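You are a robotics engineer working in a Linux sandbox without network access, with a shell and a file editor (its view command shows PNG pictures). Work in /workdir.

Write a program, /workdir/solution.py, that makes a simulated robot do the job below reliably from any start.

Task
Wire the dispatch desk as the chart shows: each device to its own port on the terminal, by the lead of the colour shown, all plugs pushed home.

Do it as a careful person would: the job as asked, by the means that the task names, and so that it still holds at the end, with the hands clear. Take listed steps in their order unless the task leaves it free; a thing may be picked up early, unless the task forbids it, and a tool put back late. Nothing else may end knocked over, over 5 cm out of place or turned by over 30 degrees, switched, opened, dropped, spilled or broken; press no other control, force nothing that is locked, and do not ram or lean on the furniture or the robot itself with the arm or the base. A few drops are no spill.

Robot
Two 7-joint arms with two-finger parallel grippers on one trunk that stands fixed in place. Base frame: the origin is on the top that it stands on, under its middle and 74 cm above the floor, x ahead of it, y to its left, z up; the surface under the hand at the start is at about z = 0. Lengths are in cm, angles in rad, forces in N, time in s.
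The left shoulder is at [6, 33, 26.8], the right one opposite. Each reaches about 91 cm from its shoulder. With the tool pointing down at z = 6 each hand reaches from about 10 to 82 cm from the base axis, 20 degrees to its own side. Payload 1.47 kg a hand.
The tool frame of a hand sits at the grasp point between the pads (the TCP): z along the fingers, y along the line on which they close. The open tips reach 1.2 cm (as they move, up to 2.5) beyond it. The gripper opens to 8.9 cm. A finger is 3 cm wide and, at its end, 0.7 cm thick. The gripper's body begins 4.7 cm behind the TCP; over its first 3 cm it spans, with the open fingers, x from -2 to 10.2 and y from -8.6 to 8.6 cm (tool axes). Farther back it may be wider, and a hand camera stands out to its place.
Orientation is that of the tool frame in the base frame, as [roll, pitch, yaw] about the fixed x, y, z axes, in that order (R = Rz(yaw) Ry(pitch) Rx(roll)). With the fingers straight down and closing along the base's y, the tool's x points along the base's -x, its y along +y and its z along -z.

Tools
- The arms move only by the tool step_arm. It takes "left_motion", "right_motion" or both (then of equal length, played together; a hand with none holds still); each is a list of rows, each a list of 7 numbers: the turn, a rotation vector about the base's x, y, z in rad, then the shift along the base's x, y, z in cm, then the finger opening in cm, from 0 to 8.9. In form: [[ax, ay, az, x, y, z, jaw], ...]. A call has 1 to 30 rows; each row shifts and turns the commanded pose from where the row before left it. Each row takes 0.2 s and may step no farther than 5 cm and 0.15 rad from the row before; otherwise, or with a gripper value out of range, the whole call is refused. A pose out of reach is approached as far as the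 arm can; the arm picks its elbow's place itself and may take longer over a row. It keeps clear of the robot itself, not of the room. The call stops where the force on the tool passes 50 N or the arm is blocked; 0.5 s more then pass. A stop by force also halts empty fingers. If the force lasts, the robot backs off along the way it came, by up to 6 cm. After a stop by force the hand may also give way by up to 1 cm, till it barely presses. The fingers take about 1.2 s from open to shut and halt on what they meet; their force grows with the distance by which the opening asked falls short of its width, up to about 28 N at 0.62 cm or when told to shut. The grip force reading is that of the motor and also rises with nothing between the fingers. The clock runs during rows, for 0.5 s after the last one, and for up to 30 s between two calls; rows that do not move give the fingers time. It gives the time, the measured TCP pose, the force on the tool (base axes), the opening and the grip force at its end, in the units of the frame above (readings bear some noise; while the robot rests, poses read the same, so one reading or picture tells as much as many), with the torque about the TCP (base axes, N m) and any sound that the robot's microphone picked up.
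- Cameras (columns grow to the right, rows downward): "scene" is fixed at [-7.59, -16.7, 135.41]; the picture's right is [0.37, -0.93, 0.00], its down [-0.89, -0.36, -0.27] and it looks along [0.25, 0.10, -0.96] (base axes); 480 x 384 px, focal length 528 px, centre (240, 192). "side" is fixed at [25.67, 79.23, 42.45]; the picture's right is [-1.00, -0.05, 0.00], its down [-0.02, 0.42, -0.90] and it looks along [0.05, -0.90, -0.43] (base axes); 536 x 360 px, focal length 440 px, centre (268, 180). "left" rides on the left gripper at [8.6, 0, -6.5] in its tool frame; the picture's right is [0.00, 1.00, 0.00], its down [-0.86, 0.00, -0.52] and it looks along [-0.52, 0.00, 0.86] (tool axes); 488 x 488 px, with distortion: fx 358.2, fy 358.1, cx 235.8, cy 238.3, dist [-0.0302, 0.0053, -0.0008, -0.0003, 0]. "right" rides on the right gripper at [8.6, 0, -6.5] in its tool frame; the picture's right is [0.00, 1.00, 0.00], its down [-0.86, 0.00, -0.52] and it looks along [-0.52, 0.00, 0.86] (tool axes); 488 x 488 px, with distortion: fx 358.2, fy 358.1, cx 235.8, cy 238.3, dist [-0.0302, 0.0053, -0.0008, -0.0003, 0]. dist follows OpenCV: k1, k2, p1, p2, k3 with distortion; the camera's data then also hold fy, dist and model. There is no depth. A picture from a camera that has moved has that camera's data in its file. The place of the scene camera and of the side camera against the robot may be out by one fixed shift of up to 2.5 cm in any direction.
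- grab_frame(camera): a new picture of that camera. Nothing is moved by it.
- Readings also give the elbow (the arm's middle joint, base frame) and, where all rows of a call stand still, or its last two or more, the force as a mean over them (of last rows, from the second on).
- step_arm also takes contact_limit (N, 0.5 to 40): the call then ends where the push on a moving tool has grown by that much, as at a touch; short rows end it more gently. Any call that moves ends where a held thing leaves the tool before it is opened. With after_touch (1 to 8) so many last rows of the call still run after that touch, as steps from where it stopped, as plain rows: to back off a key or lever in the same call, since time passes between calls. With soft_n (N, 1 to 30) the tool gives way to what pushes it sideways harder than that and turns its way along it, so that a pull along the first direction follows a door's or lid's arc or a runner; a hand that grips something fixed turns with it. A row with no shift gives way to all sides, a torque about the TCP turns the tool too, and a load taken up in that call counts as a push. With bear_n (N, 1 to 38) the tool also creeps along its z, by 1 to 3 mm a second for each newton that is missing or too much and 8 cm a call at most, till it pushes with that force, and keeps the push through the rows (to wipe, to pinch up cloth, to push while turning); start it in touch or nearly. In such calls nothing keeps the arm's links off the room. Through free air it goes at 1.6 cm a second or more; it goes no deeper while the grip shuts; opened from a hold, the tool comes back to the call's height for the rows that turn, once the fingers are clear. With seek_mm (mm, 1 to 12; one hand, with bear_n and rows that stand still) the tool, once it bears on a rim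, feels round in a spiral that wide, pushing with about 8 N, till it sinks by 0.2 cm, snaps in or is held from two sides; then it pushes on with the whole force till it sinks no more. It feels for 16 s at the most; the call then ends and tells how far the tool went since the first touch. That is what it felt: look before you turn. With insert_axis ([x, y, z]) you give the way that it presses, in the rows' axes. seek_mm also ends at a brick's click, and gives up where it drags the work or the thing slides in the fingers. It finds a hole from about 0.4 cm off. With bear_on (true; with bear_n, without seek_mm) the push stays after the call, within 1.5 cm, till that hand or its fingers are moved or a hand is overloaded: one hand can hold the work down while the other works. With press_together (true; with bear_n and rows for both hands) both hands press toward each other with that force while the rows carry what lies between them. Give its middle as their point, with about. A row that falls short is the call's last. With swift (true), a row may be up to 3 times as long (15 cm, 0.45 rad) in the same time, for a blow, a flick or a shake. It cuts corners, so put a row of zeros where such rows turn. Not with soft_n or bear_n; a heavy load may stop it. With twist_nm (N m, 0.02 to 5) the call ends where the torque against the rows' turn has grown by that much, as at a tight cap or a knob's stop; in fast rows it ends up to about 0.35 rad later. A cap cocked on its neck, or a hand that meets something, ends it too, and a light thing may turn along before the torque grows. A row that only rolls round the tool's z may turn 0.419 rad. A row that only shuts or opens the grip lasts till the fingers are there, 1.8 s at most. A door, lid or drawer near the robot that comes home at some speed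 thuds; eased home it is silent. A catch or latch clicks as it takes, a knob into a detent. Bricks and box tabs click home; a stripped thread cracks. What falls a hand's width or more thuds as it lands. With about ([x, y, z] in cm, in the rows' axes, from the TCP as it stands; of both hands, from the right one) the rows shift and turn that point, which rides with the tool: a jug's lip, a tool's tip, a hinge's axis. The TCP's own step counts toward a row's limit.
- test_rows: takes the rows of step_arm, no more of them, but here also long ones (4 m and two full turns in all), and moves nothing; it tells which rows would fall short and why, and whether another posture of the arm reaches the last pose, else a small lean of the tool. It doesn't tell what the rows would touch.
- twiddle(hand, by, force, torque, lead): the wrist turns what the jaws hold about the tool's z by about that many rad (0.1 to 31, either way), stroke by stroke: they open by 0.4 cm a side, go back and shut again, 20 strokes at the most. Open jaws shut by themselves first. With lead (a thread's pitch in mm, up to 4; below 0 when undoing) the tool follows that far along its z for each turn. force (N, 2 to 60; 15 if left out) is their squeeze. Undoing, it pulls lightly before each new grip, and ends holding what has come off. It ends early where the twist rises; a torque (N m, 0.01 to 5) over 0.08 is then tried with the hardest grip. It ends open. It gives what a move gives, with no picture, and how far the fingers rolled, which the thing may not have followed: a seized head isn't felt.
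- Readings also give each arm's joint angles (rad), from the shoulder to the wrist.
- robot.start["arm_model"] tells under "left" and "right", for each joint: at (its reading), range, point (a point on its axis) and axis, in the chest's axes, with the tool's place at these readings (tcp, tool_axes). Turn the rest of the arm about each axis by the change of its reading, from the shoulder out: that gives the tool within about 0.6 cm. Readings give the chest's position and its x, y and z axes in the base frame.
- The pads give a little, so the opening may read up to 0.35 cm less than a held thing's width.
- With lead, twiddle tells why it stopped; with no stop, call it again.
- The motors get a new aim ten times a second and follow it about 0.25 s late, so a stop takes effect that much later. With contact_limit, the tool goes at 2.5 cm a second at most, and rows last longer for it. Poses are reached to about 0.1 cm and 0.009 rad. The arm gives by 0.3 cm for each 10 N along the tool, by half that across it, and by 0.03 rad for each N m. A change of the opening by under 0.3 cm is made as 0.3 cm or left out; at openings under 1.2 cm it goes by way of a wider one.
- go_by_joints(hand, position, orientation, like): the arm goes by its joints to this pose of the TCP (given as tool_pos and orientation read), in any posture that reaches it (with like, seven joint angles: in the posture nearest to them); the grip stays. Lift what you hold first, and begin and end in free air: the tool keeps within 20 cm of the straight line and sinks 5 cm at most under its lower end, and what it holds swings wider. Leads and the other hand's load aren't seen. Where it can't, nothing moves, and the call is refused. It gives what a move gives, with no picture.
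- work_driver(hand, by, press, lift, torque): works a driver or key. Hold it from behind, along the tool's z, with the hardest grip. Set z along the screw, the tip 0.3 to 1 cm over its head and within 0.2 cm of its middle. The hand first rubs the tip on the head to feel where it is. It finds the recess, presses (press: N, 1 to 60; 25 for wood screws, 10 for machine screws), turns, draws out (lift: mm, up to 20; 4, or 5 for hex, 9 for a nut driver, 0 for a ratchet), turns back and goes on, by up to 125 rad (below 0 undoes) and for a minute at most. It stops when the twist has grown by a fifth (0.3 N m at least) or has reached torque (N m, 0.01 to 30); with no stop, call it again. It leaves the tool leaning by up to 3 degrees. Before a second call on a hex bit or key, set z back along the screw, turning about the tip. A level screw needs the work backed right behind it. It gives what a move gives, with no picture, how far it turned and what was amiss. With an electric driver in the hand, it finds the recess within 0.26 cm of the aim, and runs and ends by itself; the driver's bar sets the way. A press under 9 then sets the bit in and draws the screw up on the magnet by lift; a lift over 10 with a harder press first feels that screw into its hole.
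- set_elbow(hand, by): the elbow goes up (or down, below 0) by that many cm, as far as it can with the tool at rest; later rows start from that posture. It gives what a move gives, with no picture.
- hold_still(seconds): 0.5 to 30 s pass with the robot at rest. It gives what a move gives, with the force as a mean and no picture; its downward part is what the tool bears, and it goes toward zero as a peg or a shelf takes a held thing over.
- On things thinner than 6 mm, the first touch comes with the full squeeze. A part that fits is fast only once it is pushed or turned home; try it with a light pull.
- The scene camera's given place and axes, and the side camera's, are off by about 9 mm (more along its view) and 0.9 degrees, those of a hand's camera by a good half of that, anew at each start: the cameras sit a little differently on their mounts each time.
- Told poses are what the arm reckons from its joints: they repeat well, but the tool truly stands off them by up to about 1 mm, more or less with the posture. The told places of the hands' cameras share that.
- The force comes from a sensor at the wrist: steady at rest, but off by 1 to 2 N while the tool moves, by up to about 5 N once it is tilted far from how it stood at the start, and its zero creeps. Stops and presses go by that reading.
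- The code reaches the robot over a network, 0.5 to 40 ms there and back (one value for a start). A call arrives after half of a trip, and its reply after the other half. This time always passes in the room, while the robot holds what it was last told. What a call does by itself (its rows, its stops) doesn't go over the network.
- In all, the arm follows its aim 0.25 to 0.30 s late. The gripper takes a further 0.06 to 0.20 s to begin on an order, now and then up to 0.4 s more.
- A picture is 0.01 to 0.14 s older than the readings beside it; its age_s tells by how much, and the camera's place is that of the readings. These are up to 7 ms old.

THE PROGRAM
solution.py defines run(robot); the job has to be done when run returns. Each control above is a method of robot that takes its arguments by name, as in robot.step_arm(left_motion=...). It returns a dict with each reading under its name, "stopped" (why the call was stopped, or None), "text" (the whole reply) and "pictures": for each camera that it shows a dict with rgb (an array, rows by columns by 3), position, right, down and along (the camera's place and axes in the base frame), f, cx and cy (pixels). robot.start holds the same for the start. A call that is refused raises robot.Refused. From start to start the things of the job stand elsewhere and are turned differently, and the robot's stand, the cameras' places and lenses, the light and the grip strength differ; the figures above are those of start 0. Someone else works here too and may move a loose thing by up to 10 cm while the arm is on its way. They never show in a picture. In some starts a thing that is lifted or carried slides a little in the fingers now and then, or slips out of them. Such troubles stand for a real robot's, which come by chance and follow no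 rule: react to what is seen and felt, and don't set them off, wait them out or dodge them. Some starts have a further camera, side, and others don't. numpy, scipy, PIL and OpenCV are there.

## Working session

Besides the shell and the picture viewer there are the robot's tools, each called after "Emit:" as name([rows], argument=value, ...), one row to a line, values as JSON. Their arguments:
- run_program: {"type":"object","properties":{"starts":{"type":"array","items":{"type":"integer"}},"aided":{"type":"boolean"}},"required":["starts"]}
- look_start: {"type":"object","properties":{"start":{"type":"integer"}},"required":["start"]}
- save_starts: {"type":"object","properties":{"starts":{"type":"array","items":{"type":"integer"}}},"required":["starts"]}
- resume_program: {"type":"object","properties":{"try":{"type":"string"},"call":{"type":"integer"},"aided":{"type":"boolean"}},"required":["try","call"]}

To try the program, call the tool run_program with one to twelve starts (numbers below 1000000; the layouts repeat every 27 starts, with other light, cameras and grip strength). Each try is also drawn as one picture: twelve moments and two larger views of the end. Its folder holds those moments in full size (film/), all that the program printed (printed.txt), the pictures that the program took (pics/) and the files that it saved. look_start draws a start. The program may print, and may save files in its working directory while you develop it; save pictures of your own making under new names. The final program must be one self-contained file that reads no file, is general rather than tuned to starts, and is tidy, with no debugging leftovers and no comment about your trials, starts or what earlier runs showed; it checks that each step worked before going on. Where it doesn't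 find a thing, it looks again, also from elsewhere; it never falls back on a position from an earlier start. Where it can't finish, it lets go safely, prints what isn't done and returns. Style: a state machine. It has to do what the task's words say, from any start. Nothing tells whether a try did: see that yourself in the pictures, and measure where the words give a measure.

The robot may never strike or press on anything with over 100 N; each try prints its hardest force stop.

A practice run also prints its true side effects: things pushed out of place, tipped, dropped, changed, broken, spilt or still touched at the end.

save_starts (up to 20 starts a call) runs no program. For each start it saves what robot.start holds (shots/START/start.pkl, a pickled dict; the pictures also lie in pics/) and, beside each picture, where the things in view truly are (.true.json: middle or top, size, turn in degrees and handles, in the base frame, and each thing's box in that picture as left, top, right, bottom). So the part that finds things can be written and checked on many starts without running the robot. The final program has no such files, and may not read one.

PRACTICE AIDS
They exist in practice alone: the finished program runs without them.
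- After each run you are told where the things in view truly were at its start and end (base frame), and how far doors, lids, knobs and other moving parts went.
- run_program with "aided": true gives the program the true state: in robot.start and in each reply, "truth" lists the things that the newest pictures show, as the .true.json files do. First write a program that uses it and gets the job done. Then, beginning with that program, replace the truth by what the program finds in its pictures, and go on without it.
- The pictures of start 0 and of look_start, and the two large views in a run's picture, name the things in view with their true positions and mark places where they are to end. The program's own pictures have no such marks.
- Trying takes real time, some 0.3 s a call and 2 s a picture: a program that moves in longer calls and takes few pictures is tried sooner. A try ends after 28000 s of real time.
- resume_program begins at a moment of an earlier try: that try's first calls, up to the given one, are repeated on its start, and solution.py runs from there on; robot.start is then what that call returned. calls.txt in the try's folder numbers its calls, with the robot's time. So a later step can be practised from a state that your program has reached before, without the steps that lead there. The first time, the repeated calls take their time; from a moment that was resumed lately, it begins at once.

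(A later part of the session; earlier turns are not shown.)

View /workdir/dev/v/m.png

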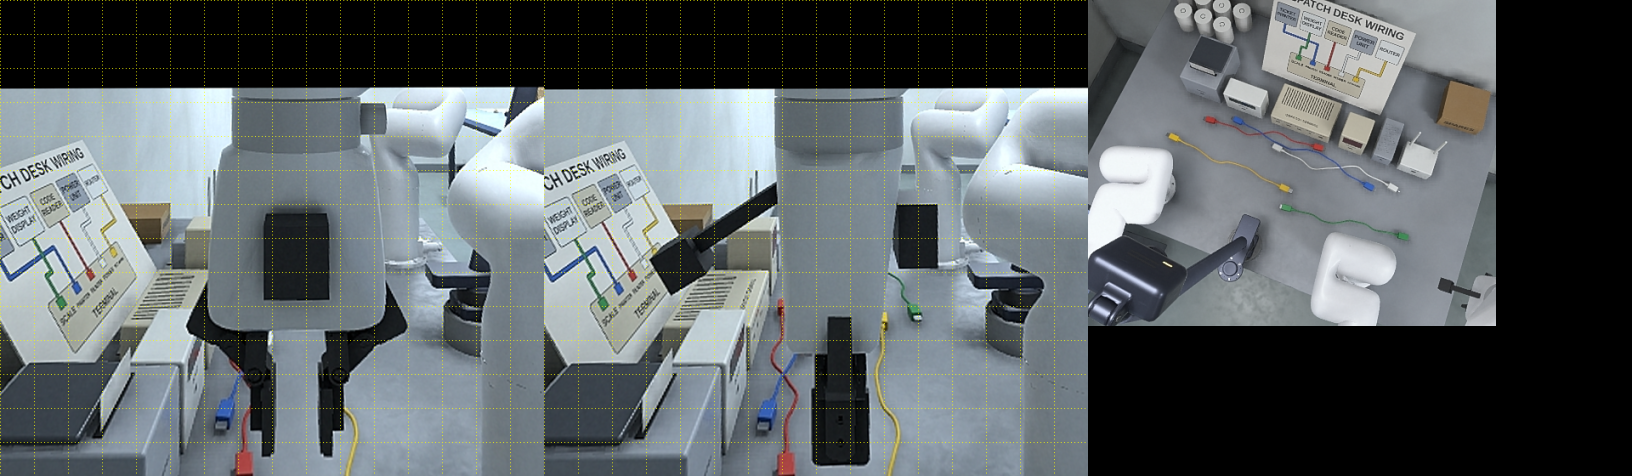

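```bash
cd /workdir; cat src/a_head.py src/b_view.py src/c_rig.py
```

```text
"""Wire the dispatch desk as its chart shows.

Lengths are in cm, angles in rad unless a name says degrees, forces in N. The base frame has x
ahead, y to the left and z up; the desk top is z = 0. A plug's heading is the direction in which
its nose points; the sockets face the robot, so a plug goes in at heading 0.
"""
from dataclasses import dataclass, field

import cv2
import numpy as np
from scipy import ndimage, sparse
from scipy.optimize import least_squares
from scipy.sparse.csgraph import dijkstra
from scipy.spatial import cKDTree
from scipy.spatial.transform import Rotation

HANDS = ("left", "right")
SIDE = {"left": 1, "right": -1}
OTHER = {"left": "right", "right": "left"}
COLOURS = ("red", "yellow", "green", "blue", "white")
UP = np.array([0.0, 0.0, 1.0])

# The parts, as built.
BODY_HALF = np.array([1.5, 0.822, 0.8])   # plug body: along its axis, across, up
BODY_ROUNDING = 0.2
BOOT_END = 2.5                            # from the body's middle back to where the cable begins
CABLE_RADIUS = 0.2
SOCKET_SIZE = {"slot": (1.35, 0.6), "round": (0.7, 0.7), "jack": (1.32, 0.92)}
NOSE_LENGTH = {"slot": 0.9, "round": 1.0, "jack": 1.3}
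PORT_PITCH = 3.6
SAG_LENGTH = 9.0                          # a cable that leaves a socket sinks to the desk over about this

# The robot's feet on the desk: middle and radius.
BASE = {"left": np.array([6.0, 33.0]), "right": np.array([6.0, -33.0])}
FEET = ((BASE["left"], 6.4), (BASE["right"], 6.4), (np.zeros(2), 4.0))

# The hand.
CAMERA_PLACE = np.array([8.6, 0.0, -6.5])
CAMERA_AXES = np.array([[0.0, 1.0, 0.0], [-0.85624, 0.0, -0.51658], [-0.51658, 0.0, 0.85624]])
FINGER_HALF_WIDTH = 1.6
JAW_WIDE = 8.9


def unit(heading):
    return np.array([np.cos(heading), np.sin(heading), 0.0])


def wrap(angle):
    return (angle + np.pi) % (2 * np.pi) - np.pi


def spin(axis, angle):
    return Rotation.from_euler(axis, angle).as_matrix()


def tool_axes(heading, lean=0.0, roll=0.0):
    """Tool pointing down with its camera behind it; lean swings the fingers toward the heading."""
    return spin("z", heading) @ spin("x", roll) @ spin("y", -lean) @ np.diag([-1.0, 1.0, -1.0])


def tip_reach(opening):
    """How far the finger tips stand beyond the TCP; the fingers swing on links 5.5 cm long."""
    return np.sqrt(5.5 ** 2 - (opening / 2 - 0.9) ** 2) - 3.13


def sample(image, uv, order=1):
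    return ndimage.map_coordinates(image, [uv[..., 1], uv[..., 0]], order=order, mode="nearest")


# ------------------------------------------------------------------------------------ cameras

class View:
    """A picture of a hand camera, with the camera's true mounting applied to its told pose."""

    def __init__(self, picture, mount, opening):
        self.rgb = np.asarray(picture["rgb"])
        self.opening = opening
        self.focal = np.array([picture["f"], picture.get("fy", picture["f"])], float)
        self.centre = np.array([picture["cx"], picture["cy"]], float)
        self.dist = np.array(picture.get("dist", np.zeros(5)), float)
        told = np.array([picture["right"], picture["down"], picture["along"]], float)
        self.tool_axes = Rotation.from_matrix(told.T @ CAMERA_AXES).as_matrix()
        self.tool_place = np.array(picture["position"], float) - self.tool_axes @ CAMERA_PLACE
        self.set_mount(mount)

    def set_mount(self, mount):
        """mount: shift and rotation vector of the camera against its told pose, in its own axes."""
        self.place = self.from_tool(CAMERA_PLACE + mount[:3] @ CAMERA_AXES)
        self.axes = Rotation.from_rotvec(mount[3:6]).as_matrix().T @ CAMERA_AXES @ self.tool_axes.T

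    def from_tool(self, points):
        return self.tool_place + points @ self.tool_axes.T

    def project(self, points):
        local = (points - self.place) @ self.axes.T
        depth = np.maximum(local[..., 2], 1e-3)
        x, y = np.clip(local[..., 0] / depth, -1.5, 1.5), np.clip(local[..., 1] / depth, -1.5, 1.5)
        k1, k2, p1, p2, k3 = self.dist
        r2 = x * x + y * y
        gain = 1 + r2 * (k1 + r2 * (k2 + r2 * k3))
        bent = np.stack([x * gain + 2 * p1 * x * y + p2 * (r2 + 2 * x * x),
                         y * gain + 2 * p2 * x * y + p1 * (r2 + 2 * y * y)], -1)
        return bent * self.focal + self.centre

    def rays(self, uv):
        matrix = np.array([[self.focal[0], 0, self.centre[0]], [0, self.focal[1], self.centre[1]], [0, 0, 1]])
        flat = cv2.undistortPoints(np.asarray(uv, float).reshape(-1, 1, 2), matrix, self.dist)[:, 0]
        return (np.c_[flat, np.ones(len(flat))] @ self.axes).reshape(np.shape(uv)[:-1] + (3,))

    def onto_plane(self, uv, axis, level):
        rays = self.rays(uv)
        return self.place + rays * ((level - self.place[axis]) / rays[..., axis])[..., None]

    def warp(self, image, points):
        uv = self.project(points).astype(np.float32)
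        return cv2.remap(image, uv[..., 0], uv[..., 1], cv2.INTER_LINEAR)

    def clear_of_fingers(self, margin=0.15):
        """Mask of the pixels that the hand's own fingers don't cover."""
        mask = np.ones(self.rgb.shape[:2], np.uint8)
        blocks = (((-1.6, 1.6), (0.0, 0.72), (-4.0, 0.0)), ((-0.8, 0.8), (0.7, 1.45), (-4.0, -0.8)),
                  ((-1.7, 1.7), (0.4, 2.1), (-5.2, -3.5)), ((-1.7, 1.7), (1.0, 4.5), (-7.5, -5.0)))
        for sign in (1, -1):
            for spans in blocks:
                grown = [(low - margin, high + margin) for low, high in spans]
                corners = np.stack(np.meshgrid(*grown), -1).reshape(-1, 3)
                corners = (corners + [0, self.opening / 2, tip_reach(self.opening)]) * [1, sign, 1]
                outline = cv2.convexHull(self.project(self.from_tool(corners)).astype(np.int32))
                cv2.fillConvexPoly(mask, outline, 0)
        mask[:2], mask[-2:], mask[:, :2], mask[:, -2:] = 0, 0, 0, 0
        return mask


def edge_offsets(strength, spots):
    """Where each row of strength peaks, to a fraction of the spacing of spots, and how high."""
    rows = np.arange(len(strength))
    best = np.clip(strength.argmax(1), 1, len(spots) - 2)
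    before, peak, after = (strength[rows, best + k] for k in (-1, 0, 1))
    shift = np.clip(0.5 * (before - after) / np.minimum(before - 2 * peak + after, -1e-9), -1, 1)
    inner = (peak >= before) & (peak >= after)
    return spots[best] + shift * (spots[1] - spots[0]), peak * inner


# Outline edges of one finger, from the middle of its pad's tip: ends and outward direction.
FINGER_EDGES = (((1.498, 0.30, 0.018), (1.498, 0.58, 0.018), (0, 0, 1)),
                ((-1.1, 0.0, 0.026), (1.0, 0.0, 0.026), (0, -1, 1)),
                ((-1.469, 0.007, -3.2), (-1.469, 0.007, -0.35), (0, -1, 0)),
                ((1.588, 0.689, -1.1), (1.588, 0.689, -0.35), (0, 1, 0)))


def finger_outline(view, opening):
    """Points on the fingers' outline in the picture, with their outward normals."""
    points, along, outward = [], [], []
    for sign in (1, -1):
        mirror = np.array([1, sign, 1])
        for start, end, normal in FINGER_EDGES:
            count = max(6, int(np.linalg.norm(np.subtract(end, start)) / 0.15))
            points.append((np.linspace(start, end, count) + [0, opening / 2, tip_reach(opening)]) * mirror)
            along.append(np.tile(np.subtract(end, start) * mirror, (count, 1)))
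            outward.append(np.tile(normal * mirror, (count, 1)))
    points, along, outward = np.vstack(points), np.vstack(along), np.vstack(outward)
    uv = view.project(view.from_tool(points))
    tangent = view.project(view.from_tool(points + 0.01 * along)) - uv
    normals = np.c_[-tangent[:, 1], tangent[:, 0]] / np.linalg.norm(tangent, axis=1, keepdims=True)
    normals *= np.sign(np.sum(normals * (view.project(view.from_tool(points + 0.01 * outward)) - uv), 1))[:, None]
    return points, uv, normals


def calibrate_mount(views):
    """Find how a hand's camera sits on its mount from the outline of the hand's black fingers."""
    greys = [view.rgb.astype(np.float32).mean(2) for view in views]
    steps = np.arange(-1.8, 1.81, 0.12)
    shifts = np.stack(np.meshgrid(steps, steps, steps), -1).reshape(-1, 3)
    score = np.zeros(len(shifts))
    for view, grey in zip(views, greys):
        view.set_mount(np.zeros(6))
        points, _, normals = finger_outline(view, view.opening)
        shade = np.log(cv2.GaussianBlur(grey, (0, 0), 2.0) + 10)
        uv = view.project(view.from_tool(points[::3])[None] - (shifts @ view.axes)[:, None])
        contrast = sample(shade, uv + 4 * normals[::3], 0) - sample(shade, uv - 4 * normals[::3], 0)
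        score += np.clip(contrast, -0.3, 0.6).mean(1)
    guess = np.r_[shifts[score.argmax()], np.zeros(3 + len(views))]
    smooth = [cv2.GaussianBlur(grey, (0, 0), 0.8) for grey in greys]

    def outlines(params):
        for view, slack in zip(views, params[6:]):
            view.set_mount(params[:6])
            yield finger_outline(view, view.opening + slack)[1:]

    for reach in (7, 4, 2.5):
        spots = np.arange(-reach, reach + 0.01, 0.5)
        seen = []
        for grey, (uv, normals) in zip(smooth, outlines(guess)):
            profile = sample(grey, uv[:, None] + spots[:, None] * normals[:, None], 3)
            offsets, peaks = edge_offsets(np.gradient(profile, axis=1), spots)
            good = (peaks > 3) & (uv.min(1) > reach) & (uv.max(1) < len(grey) - reach)
            seen.append((uv + offsets[:, None] * normals, normals, good))

        def misfit(params):
            gaps = np.concatenate([np.sum((uv - found) * normals, 1)[good]
                                   for (uv, _), (found, normals, good) in zip(outlines(params), seen)])
            robust = np.sign(gaps) * np.sqrt(np.log1p((gaps / (0.12 * reach)) ** 2))
            return np.r_[robust / 2, params[:3] / 0.6, params[3:6] / 0.005, params[6:] / 0.03]

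        fit = least_squares(misfit, guess, x_scale=np.r_[[0.1] * 3, [0.005] * 3, [0.03] * len(views)])
        guess = fit.x
    for view in views:
        view.set_mount(guess[:6])
    total = sum(len(good) for _, _, good in seen)
    return guess[:6], np.sum(np.abs(fit.fun[:-len(guess)]) < 0.5) / total



# --------------------------------------------------------------------------------------- arms

def pose(place, heading, lean=0.0, roll=0.0):
    """A pose of a tool as one vector: x, y, z, heading, lean, roll."""
    return np.r_[place, heading, lean, roll]


def moved(start, x=0.0, y=0.0, z=0.0):
    return start + [x, y, z, 0, 0, 0]


class Rig:
    """The two arms: keeps track of what they were told, moves them and takes their pictures."""

    def __init__(self, robot):
        self.robot = robot
        self.reading = robot.start
        self.aim = {hand: np.zeros(6) for hand in HANDS}
        self.aim = {hand: self.measured(hand) for hand in HANDS}
        self.jaw = {hand: min(self.opening(hand), JAW_WIDE) for hand in HANDS}
        self.mount = {hand: np.zeros(6) for hand in HANDS}
        self.heard = ""

    def measured(self, hand):
        axes = Rotation.from_euler("xyz", self.reading[hand + "_orientation"]).as_matrix()
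        heading, roll, dip = Rotation.from_matrix(axes @ tool_axes(0.0).T).as_euler("ZXY")
        near = self.aim[hand][3]
        return pose(self.reading[hand + "_tool_pos"], near + wrap(heading - near), -dip, roll)

    def opening(self, hand):
        return self.reading[hand + "_gripper_width"]

    def force(self, hand):
        return np.array(self.reading[hand + "_ft_force"], float)

    def look(self, hand):
        picture = self.robot.grab_frame(camera=hand)["pictures"][hand]
        return View(picture, self.mount[hand], self.opening(hand))

    def steps(self, hand, path, stride, turn):
        """The poses along a path from the hand's aim, at most stride and turn apart."""
        poses = [self.aim[hand]]
        for goal in path:
            gap = goal - poses[-1]
            count = max(np.linalg.norm(gap[:3]) / stride, np.abs(gap[3:]).sum() / turn, 1)
            poses.extend(np.linspace(poses[-1], goal, int(np.ceil(count)) + 1)[1:])
        return poses

    def rows(self, hand, poses):
        rows = []
        for before, after in zip(poses, poses[1:]):
            turn = Rotation.from_matrix(tool_axes(*after[3:]) @ tool_axes(*before[3:]).T).as_rotvec()
            rows.append([*turn.tolist(), *(after - before)[:3].tolist(), float(self.jaw[hand])])
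        return rows

    def reaches(self, hand, path):
        """Whether the arm can follow the whole path from where it stands."""
        rows = self.rows(hand, self.steps(hand, path, 400.0, 1.0))
        try:
            return "short" not in self.robot.test_rows(**{hand + "_motion": rows})["text"]
        except self.robot.Refused:
            return False

    def move(self, paths, stride=4.0, **options):
        """Play a path of poses for one hand or both; returns why it was stopped, or None."""
        poses = {hand: self.steps(hand, path, stride, 0.13) for hand, path in paths.items()}
        length = max(len(steps) for steps in poses.values())
        for steps in poses.values():
            steps.extend([steps[-1]] * (length - len(steps)))
        for first in range(0, length - 1, 30):
            parts = {hand: steps[first:first + 31] for hand, steps in poses.items()}
            motions = {hand + "_motion": self.rows(hand, part) for hand, part in parts.items()}
            self.reading = self.robot.step_arm(**motions, **options)
            self.heard += self.reading["text"]
            stopped = self.reading["stopped"]
            if "out of reach" in self.reading["text"] or "would meet" in self.reading["text"]:
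                stopped = stopped or "out of reach"
            for hand, part in parts.items():
                self.aim[hand] = part[-1]
                if stopped or "bear_n" in options:
                    self.aim[hand] = self.measured(hand)
            if stopped:
                return stopped
        return None

    def wait(self, hand, rows, **options):
        return self.move({hand: [self.aim[hand]] * rows}, **options)

    def set_jaw(self, hand, opening):
        self.jaw[hand] = opening
        return self.wait(hand, 1)
```

```bash
cd /workdir; cat src/d_sockets.py src/e_leads.py
```

```text
# ------------------------------------------------------------------------------------ sockets

@dataclass
class Socket:
    place: np.ndarray
    kind: str
    colour: str = ""
    filled: bool = False


@dataclass
class Row:
    """The row of devices, known by its sockets from left to right."""
    sockets: list

    @property
    def face_x(self):
        return np.median([socket.place[0] for socket in self.sockets])

    @property
    def span(self):
        return self.sockets[-1].place[1] - 6.0, self.sockets[0].place[1] + 7.0

    @property
    def middle(self):
        return np.mean(self.span)

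    def of(self, colour):
        return [socket for socket in self.sockets if socket.colour == colour]


def socket_sightings(view, face_x, middle_y, half_span):
    """Dark openings of a socket's size on the devices' fronts, as (point, kind, contrast)."""
    cell = 0.04
    ys, zs = np.arange(middle_y - half_span, middle_y + half_span, cell), np.arange(1.0, 6.5, cell)
    grid = np.stack(np.broadcast_arrays(face_x, ys[None], zs[:, None]), -1)
    grey = view.warp(view.rgb.astype(np.float32).mean(2), grid)
    shade = np.log(grey + 15)
    scores = []
    for kind, (width, height) in SOCKET_SIZE.items():
        inner = 0.6 if kind == "round" else 0.8
        size = [int(inner * side / cell) // 2 * 2 + 1 for side in (width, height)]
        inside = cv2.blur(shade, size)
        spread = np.sqrt(np.maximum(cv2.blur(shade ** 2, size) - inside ** 2, 0))
        beside, above = cv2.blur(shade, (5, size[1])), cv2.blur(shade, (size[0], 5))
        across, up = int((width / 2 + 0.22) / cell), int((height / 2 + 0.22) / cell)
        around = np.min([np.roll(beside, across, 1), np.roll(beside, -across, 1),
                         np.roll(above, up, 0), np.roll(above, -up, 0)], 0)
        scores.append(around - inside - spread)
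    usable = cv2.erode(view.warp(view.clear_of_fingers(), grid), np.ones((37, 49)), borderValue=0)
    best = np.max(scores, 0) * usable
    found = []
    for row, col in np.argwhere((best > 0.12) & (best == ndimage.maximum_filter(best, (25, 45)))):
        kind = list(SOCKET_SIZE)[np.argmax([score[row, col] for score in scores])]
        centre = np.array([col, row], float)
        for axis, side in enumerate(SOCKET_SIZE[kind]):
            spots = np.arange(-6, 6.1, 0.5)
            band = np.linspace(-0.2, 0.2, 7) * SOCKET_SIZE[kind][1 - axis] / cell
            edges = []
            for sign in (1, -1):
                out, across = sign * np.eye(2)[axis], np.eye(2)[1 - axis]
                uv = centre + (side / 2 / cell + spots)[None, :, None] * out + band[:, None, None] * across
                slope = ndimage.gaussian_filter1d(sample(grey, uv).mean(0), 2.5, order=1, mode="nearest")
                edges.append(sign * edge_offsets(slope[None], spots)[0][0])
            centre[axis] += np.mean(edges)
        point = np.array([face_x, ys[0] + centre[0] * cell, zs[0] + centre[1] * cell])
        found.append((point, kind, best[row, col]))
    return found


def locate_sockets(views):
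    """The sockets that the views show, from left to right, by stereo along the row of devices."""
    face_x = np.mean([view.onto_plane(view.centre, 2, 3.0)[0] for view in views])
    for search in (7.0, 1.0):
        seen = [(view.place, point, kind, contrast) for view in views
                for point, kind, contrast in socket_sightings(view, face_x, view.place[1], 14.0)]
        if len(seen) < 2:
            return []
        eyes, points, kinds, contrasts = (np.array(column) for column in zip(*seen))

        def on_face(x):
            return eyes + (points - eyes) * ((x - eyes[:, :1]) / (points - eyes)[:, :1])

        def agreement(x):
            gaps = np.linalg.norm((on_face(x)[:, None] - on_face(x)[None]) * [0, 1, 0.5], axis=2)
            return np.sum(np.exp(-(gaps / 0.25) ** 2) * (kinds[:, None] == kinds[None]))

        face_x = max(face_x + np.arange(-search, search, 0.02), key=agreement)
    points = on_face(face_x)
    level = max(points[:, 2], key=lambda z: contrasts @ (np.abs(points[:, 2] - z) < 0.25))
    unused = np.abs(points[:, 2] - level) < 0.5
    sockets = []
    for index in np.argsort(-contrasts):
        if unused[index]:
            same = unused & (np.abs(points[:, 1] - points[index, 1]) < 1.0)
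            unused &= ~same
            kind = max(SOCKET_SIZE, key=lambda name: contrasts[same & (kinds == name)].sum())
            sockets.append((contrasts[same].sum(), Socket(np.median(points[same], 0), kind)))
    strongest = sorted(sockets, key=lambda entry: -entry[0])[:2 * len(COLOURS)]
    return sorted((socket for _, socket in strongest), key=lambda socket: -socket.place[1])


def split_row(sockets):
    """The terminal's evenly spaced ports and the devices' sockets, or None if the row isn't whole."""
    count = len(COLOURS)
    for first in range(len(sockets) - count + 1):
        ports = sockets[first:first + count]
        gaps = -np.diff([port.place[1] for port in ports])
        devices = sockets[:first] + sockets[first + count:]
        if np.all(np.abs(gaps - PORT_PITCH) < 0.5) and sorted(s.kind for s in ports) == sorted(s.kind for s in devices):
            return ports, devices
    return None


# ------------------------------------------------------------------------------ colours, chart

HUES = {"red": (2, 20), "yellow": (47, 20), "green": (135, 38), "blue": (220, 30)}
TINTS = {"red": (1, -0.6, -0.4), "yellow": (0.4, 0.6, -1), "green": (-0.6, 1, -0.4),
         "blue": (-0.8, -0.2, 1), "white": (0.2, 0.3, 0.5)}


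def balanced(view):
    """The picture with the colour cast of its mostly grey background taken out."""
    rgb = view.rgb.astype(np.float32)
    lit = rgb[::4, ::4][rgb[::4, ::4].min(2) > 55] if rgb.min(2).max() > 55 else rgb.reshape(-1, 3) + 1
    cast = np.median(lit / lit.mean(1, keepdims=True), 0)
    return rgb / cast


def colour_maps(view):
    """For each colour of lead, how much each pixel looks like it, from 0 to 1."""
    rgb = cv2.GaussianBlur(balanced(view), (0, 0), 0.6)
    hue = cv2.cvtColor(rgb, cv2.COLOR_RGB2HSV)[..., 0]
    saturation = (rgb.max(2) - rgb.min(2)) / (rgb.max(2) + 25)
    vivid = np.clip((saturation - 0.16) / 0.2, 0, 1)
    maps = {colour: vivid * (np.abs((hue - middle + 180) % 360 - 180) < width)
            for colour, (middle, width) in HUES.items()}
    pale = rgb.min(2)
    desk = cv2.medianBlur(np.clip(rgb.mean(2), 0, 255).astype(np.uint8), 61).astype(np.float32)
    maps["white"] = np.clip((pale / (desk + 1) - 1.06) / 0.16, 0, 1) * (1 - vivid)
    return maps


def read_chart(view, face_x):
    """The chart's coloured lines, in the order of their devices and in the order of their ports."""
    rows, cols = np.mgrid[:view.rgb.shape[0], :view.rgb.shape[1]]
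    spots = view.onto_plane(np.stack([cols, rows], -1), 0, face_x + 22)
    maps = colour_maps(view)
    on_chart = (view.clear_of_fingers(0.0) > 0) & (spots[..., 2] > 3)
    tops, feet = {}, {}
    for colour in HUES:
        labels, count = ndimage.label((maps[colour] > 0.6) & on_chart)
        sizes = np.bincount(labels.ravel(), minlength=count + 1)
        sizes[0] = 0
        line = spots[sizes[labels] >= max(40, 0.15 * sizes.max())]
        if len(line) == 0 or np.ptp(line[:, 2]) < 4:
            return None
        tops[colour] = np.median(line[line[:, 2] > line[:, 2].max() - 0.8], 0)
        feet[colour] = np.median(line[line[:, 2] < line[:, 2].min() + 0.8], 0)
    for ends in (tops, feet):
        if np.ptp([end[2] for end in ends.values()]) > 2.0:
            return None
    return [sorted(HUES, key=lambda colour: -ends[colour][1]) for ends in (tops, feet)]


def assign_colours(ports, devices, chart):
    """Give each socket its lead's colour; the round ones take the chart's one white line."""
    for sockets, order in zip((devices, ports), chart):
        others = [socket for socket in sockets if socket.kind != "round"]
        if len(others) != len(order):
            return False
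        for socket in sockets:
            socket.colour = "white"
        for socket, colour in zip(others, order):
            socket.colour = colour
    kinds = {port.colour: port.kind for port in ports}
    return all(device.kind == kinds[device.colour] for device in devices)


# -------------------------------------------------------------------------------------- plugs

@dataclass
class Plug:
    """The body of a plug; the columns of axes point along its nose, to its left and up."""
    centre: np.ndarray
    axes: np.ndarray
    quality: float = 0.0
    socket: Socket = None

    @property
    def heading(self):
        return np.arctan2(self.axes[1, 0], self.axes[0, 0])

    def changed(self, change):
        """The plug shifted and turned by a change given in its own axes."""
        return Plug(self.centre + self.axes @ change[:3],
                    self.axes @ Rotation.from_rotvec(change[3:]).as_matrix())


def seated_plug(socket):
    return Plug(socket.place - [BODY_HALF[0], 0, 0], np.eye(3), socket=socket)


def body_outline(plug, view):
    """Points on the outline of a plug's body in its own axes, and their normals in the picture."""
    eye = (view.place - plug.centre) @ plug.axes
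    inner = BODY_HALF - BODY_ROUNDING
    points, normals = [], []
    for along in range(3):
        first, second = (along + 1) % 3, (along + 2) % 3
        for signs in ((1, 1), (1, -1), (-1, 1), (-1, -1)):
            corner, out = np.zeros(3), np.zeros(3)
            corner[[first, second]] = signs * inner[[first, second]]
            facing = signs * (eye - corner)[[first, second]]
            if facing[0] * facing[1] >= 0:
                continue
            out[[first, second]] = signs * np.abs(facing[::-1]) / np.linalg.norm(facing)
            shares = np.linspace(-0.9, 0.9, int(10 * inner[along]) + 2)
            line = corner + BODY_ROUNDING * out + np.outer(shares * inner[along], np.eye(3)[along])
            if along == 1 and corner[0] < 0:
                line = line[np.abs(line[:, 1]) > 0.33]
            uv = view.project(plug.centre + line @ plug.axes.T)
            run = (uv[-1] - uv[0]) / max(np.linalg.norm(uv[-1] - uv[0]), 1e-6)
            normal = np.array([-run[1], run[0]])
            normal *= np.sign(normal @ (uv[0] - view.project(plug.centre)))
            points.append(line)
            normals.append(np.tile(normal, (len(line), 1)))
    return np.vstack(points), np.vstack(normals)


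def fit_plug(views, colour, guess, spread):
    """Fit a plug's body to its outline in the views.

    spread says how far the guess may be out: along, across, up, roll, pitch, yaw.
    """
    spread = np.array(spread, float)
    tints = [cv2.GaussianBlur(balanced(view) @ np.float32(TINTS[colour]), (0, 0), 0.7) for view in views]
    masks = [view.clear_of_fingers(-0.03) for view in views]
    scales = [view.focal[0] / np.linalg.norm(view.place - guess.centre) for view in views]
    trials = np.random.default_rng(0).uniform(-2, 2, (2500, 6)) * spread
    turns = Rotation.from_rotvec(trials[:, 3:]).as_matrix()
    score = np.zeros(len(trials))
    for view, tint, scale in zip(views, tints, scales):
        points, normals = (part[::2] for part in body_outline(guess, view))
        uv = view.project(guess.centre + (trials[:, None, :3] + points @ turns.transpose(0, 2, 1)) @ guess.axes.T)
        drop = sample(tint, uv - 0.22 * scale * normals, 0) - sample(tint, uv + 0.22 * scale * normals, 0)
        score += np.tanh(drop / 50).mean(1)
    change = trials[np.argmax(score / len(views) - 0.01 * np.sum((trials / spread) ** 2, 1))]
    for reach in (0.35, 0.25, 0.15):
        plug, seen = guess.changed(change), []
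        for view, tint, mask, scale in zip(views, tints, masks, scales):
            points, normals = body_outline(plug, view)
            uv = view.project(plug.centre + points @ plug.axes.T)
            spots = np.arange(-1, 1.01, 0.5 / max(reach * scale, 2)) * max(reach * scale, 2)
            profile = sample(tint, uv[:, None] + spots[:, None] * normals[:, None])
            offsets, peaks = edge_offsets(-np.gradient(profile, axis=1), spots)
            shown = sample(mask, uv, 0) > 0
            seen.append((points, uv + offsets[:, None] * normals, normals, shown, shown & (peaks > 1.2)))

        def misfit(params):
            body = guess.changed(params)
            gaps = np.concatenate([np.sum((view.project(body.centre + points @ body.axes.T) - found) * normals, 1)[good]
                                   / max(0.2 * reach * scale, 0.6)
                                   for view, scale, (points, found, normals, _, good) in zip(views, scales, seen)])
            return np.r_[np.sign(gaps) * np.sqrt(np.log1p(gaps ** 2)), params / spread]

        fit = least_squares(misfit, change, x_scale=spread, max_nfev=20)
        change = fit.x
    plug = guess.changed(change)
    plug.quality = np.sum(np.abs(fit.fun[:-6]) < 1.0) / max(sum(entry[3].sum() for entry in seen), 20)
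    return plug


# -------------------------------------------------------------------------------------- leads

@dataclass
class Lead:
    """A lead as seen: its two plugs, its cable from the first to the second, and what lies on it."""
    colour: str
    plugs: list
    path: np.ndarray
    under: set = field(default_factory=set)


class DeskMap:
    """The desk top from above, pieced together from views, as one map for each colour."""

    CELL = 0.1

    def __init__(self, views, row):
        self.views = views
        self.origin = np.array([-8.0, row.middle - 75.0])
        self.grid = np.stack(np.meshgrid(np.arange(580), np.arange(1500), indexing="ij"), -1) * self.CELL + self.origin
        self.maps = [colour_maps(view) for view in views]
        self.masks = [self.desk_mask(view, row) for view in views]
        self.cables, self.source = self.layer(0.3)
        self.bodies, _ = self.layer(1.3)

    @staticmethod
    def desk_mask(view, row):
        """Where the view shows the desk rather than the fingers, the devices or the robot's feet."""
        mask = view.clear_of_fingers()
        ring = np.array([unit(angle) for angle in np.linspace(0, 2 * np.pi, 16)])
        solids = [np.stack(np.meshgrid([row.face_x - 0.15, row.face_x + 25], row.span, [0, 12]), -1).reshape(-1, 3)]
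        for foot, radius in FEET:
            solids.append(np.vstack([np.r_[foot, z] + (radius + 0.5) * ring for z in (0, 4)]))
        for corners in solids:
            corners = corners[(corners - view.place) @ view.axes[2] > 5]
            if len(corners) > 2:
                local = (corners - view.place) @ view.axes.T
                uv = local[:, :2] / local[:, 2:] * view.focal * 0.99 + view.centre
                cv2.fillConvexPoly(mask, cv2.convexHull(uv.astype(np.int32)), 0)
        return mask

    def layer(self, height):
        """The colour maps on a level plane, each spot taken from the view nearest to it."""
        layers = {colour: np.zeros(self.grid.shape[:2], np.float32) for colour in COLOURS}
        source, nearest = np.full(self.grid.shape[:2], -1), np.full(self.grid.shape[:2], np.inf)
        for index, (view, maps, mask) in enumerate(zip(self.views, self.maps, self.masks)):
            strip = np.s_[:, slice(*np.searchsorted(self.grid[0, :, 1], view.place[1] + np.array([-32, 32])))]
            points = np.concatenate([self.grid[strip], np.full(self.grid[strip].shape[:2] + (1,), height)], 2)
            if points.size == 0:
                continue
            uv = view.project(points).astype(np.float32)
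            distance = np.linalg.norm(points - view.place, axis=2)
            better = (cv2.remap(mask, uv, None, cv2.INTER_NEAREST) > 0) & (distance < nearest[strip])
            nearest[strip][better], source[strip][better] = distance[better], index
            for colour in COLOURS:
                layers[colour][strip][better] = cv2.remap(maps[colour], uv, None, cv2.INTER_LINEAR)[better]
        return layers, source

    def at(self, layer, points, order=1):
        return sample(layer, ((points[..., :2] - self.origin) / self.CELL)[..., ::-1], order)

    def loose_plugs(self, colour, seated):
        """Blobs of a plug's size and colour, the best first, fitted but not yet pointed."""
        layer = self.bodies[colour]
        blur = cv2.GaussianBlur(layer, (0, 0), 0.7 / self.CELL)
        body = np.stack(np.meshgrid(np.linspace(-1.4, 1.4, 15), np.linspace(-0.7, 0.7, 8)), -1).reshape(-1, 2)
        shifts = np.stack(np.meshgrid(*[np.linspace(-0.8, 0.8, 9)] * 2), -1).reshape(-1, 2)
        headings = np.radians(np.arange(0, 180, 10))
        turned = np.array([body @ spin("z", heading)[:2, :2].T for heading in headings])
        beside = np.array([(body[:15] * [1, 0] + [0, side]) @ spin("z", heading)[:2, :2].T
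                           for heading in headings for side in (1.5, -1.5)]).reshape(len(headings), -1, 2)
        blobs = []
        for spot in self.grid[(blur > 0.36) & (blur == cv2.dilate(blur, np.ones((25, 25))))]:
            centres = (spot + shifts)[:, None, None]
            score = self.at(layer, centres + turned).mean(2) - 0.5 * self.at(layer, centres + beside).mean(2)
            shift, turn = np.unravel_index(score.argmax(), score.shape)
            centre = np.r_[spot + shifts[shift], BODY_HALF[2]]
            if score.max() > 0.45 and all(np.linalg.norm((centre - plug.centre)[:2]) > 3.5 for plug in seated):
                blobs.append((score.max(), Plug(centre, spin("z", headings[turn]))))
        plugs = []
        for score, guess in sorted(blobs, key=lambda blob: -blob[0])[:4]:
            plug = fit_plug(self.views_of(guess.centre), colour, guess, (0.2, 0.2, 0.12, 0.02, 0.06, 0.08))
            plug.quality = (plug.quality + score) / 2
            if plug.quality > 0.45 and all(np.linalg.norm(plug.centre - other.centre) > 1.4 for other in plugs):
                plugs.append(plug)
        return sorted(plugs, key=lambda plug: -plug.quality)

    def views_of(self, point):
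        """The two nearest views that show a point."""
        def rank(view):
            return np.linalg.norm(view.place - point) + 100 * (sample(view.clear_of_fingers(0.4), view.project(point[None]), 0)[0] == 0)
        return sorted(self.views, key=rank)[:2]

    def trace(self, colour, start, end):
        """The cable's way between two points, and the share of it that shows its colour."""
        own = cv2.resize(self.cables[colour], None, fx=0.5, fy=0.5, interpolation=cv2.INTER_AREA)
        hidden = np.max([*self.cables.values(), self.source < 0], 0)[::2, ::2]
        cost = 1 / (0.03 + 0.12 * hidden + own)
        index = np.arange(cost.size).reshape(cost.shape)
        links = [(index[:-1], index[1:], 1.0), (index[:, :-1], index[:, 1:], 1.0),
                 (index[:-1, :-1], index[1:, 1:], 1.414), (index[:-1, 1:], index[1:, :-1], 1.414)]
        heads, tails = (np.concatenate([link[side].ravel() for link in links]) for side in (0, 1))
        lengths = np.concatenate([np.full(link[0].size, link[2]) for link in links])
        graph = sparse.csr_matrix((lengths * (cost.flat[heads] + cost.flat[tails]), (heads, tails)), (cost.size,) * 2)
        first, last = (np.ravel_multi_index(((point[:2] - self.origin) / (2 * self.CELL)).astype(int), cost.shape, "clip")
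                       for point in (start, end))
        _, before = dijkstra(graph, False, last, return_predecessors=True)
        nodes = [first]
        while nodes[-1] != last:
            nodes.append(before[nodes[-1]])
        cells = np.array(np.unravel_index(nodes, cost.shape), float).T
        path = self.origin + (2 * ndimage.gaussian_filter1d(cells, 1.5, axis=0, mode="nearest") + 0.5) * self.CELL
        return resampled(path, 0.2), np.mean(own.flat[nodes] > 0.3)

    def find_lead(self, colour, sockets):
        """The lead of a colour with its plugs seated in the given sockets, or None if it isn't seen whole."""
        seated = [seated_plug(socket) for socket in sockets]
        plugs = (seated + self.loose_plugs(colour, seated))[:2] if len(seated) < 2 else seated
        if len(plugs) < 2:
            return None
        ends = []
        for plug in plugs:
            view = self.views_of(plug.centre)[0]
            boot = plug.centre - BOOT_END * plug.axes[:, 0] * (plug.socket is not None)
            ends.append(view.onto_plane(view.project(boot), 2, 0.3))
        path, shown = self.trace(colour, *ends)
        if shown < 0.6 or len(path) < 60:
            return None
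        run = 0.2 * np.arange(len(path))
        heights = np.full(len(path), CABLE_RADIUS)
        for plug, way, distance in zip(plugs, (path, path[::-1]), (run, run[::-1])):
            if plug.socket:
                heights = np.maximum(heights, plug.centre[2] * np.exp(-(distance / SAG_LENGTH) ** 2))
            elif (way[18] - plug.centre[:2]) @ plug.axes[:2, 0] > 0:
                plug.axes = plug.axes * [-1, -1, 1]
        under = {other for other in COLOURS if other != colour and np.any(
            (self.at(self.cables[colour], path) < 0.3) & (self.at(self.cables[other], path) > 0.6))}
        eyes = np.array([view.place for view in self.views])[self.at(self.source, path, 0)]
        path = eyes[:, :2] + (path - eyes[:, :2]) * ((eyes[:, 2] - heights) / (eyes[:, 2] - 0.3))[:, None]
        return Lead(colour, plugs, np.c_[path, heights], under)


def resampled(path, spacing):
    run = np.r_[0, np.cumsum(np.linalg.norm(np.diff(path, axis=0), axis=1))]
    marks = np.linspace(0, run[-1], max(2, int(round(run[-1] / spacing)) + 1))
    return np.stack([np.interp(marks, run, column) for column in path.T], 1)
```

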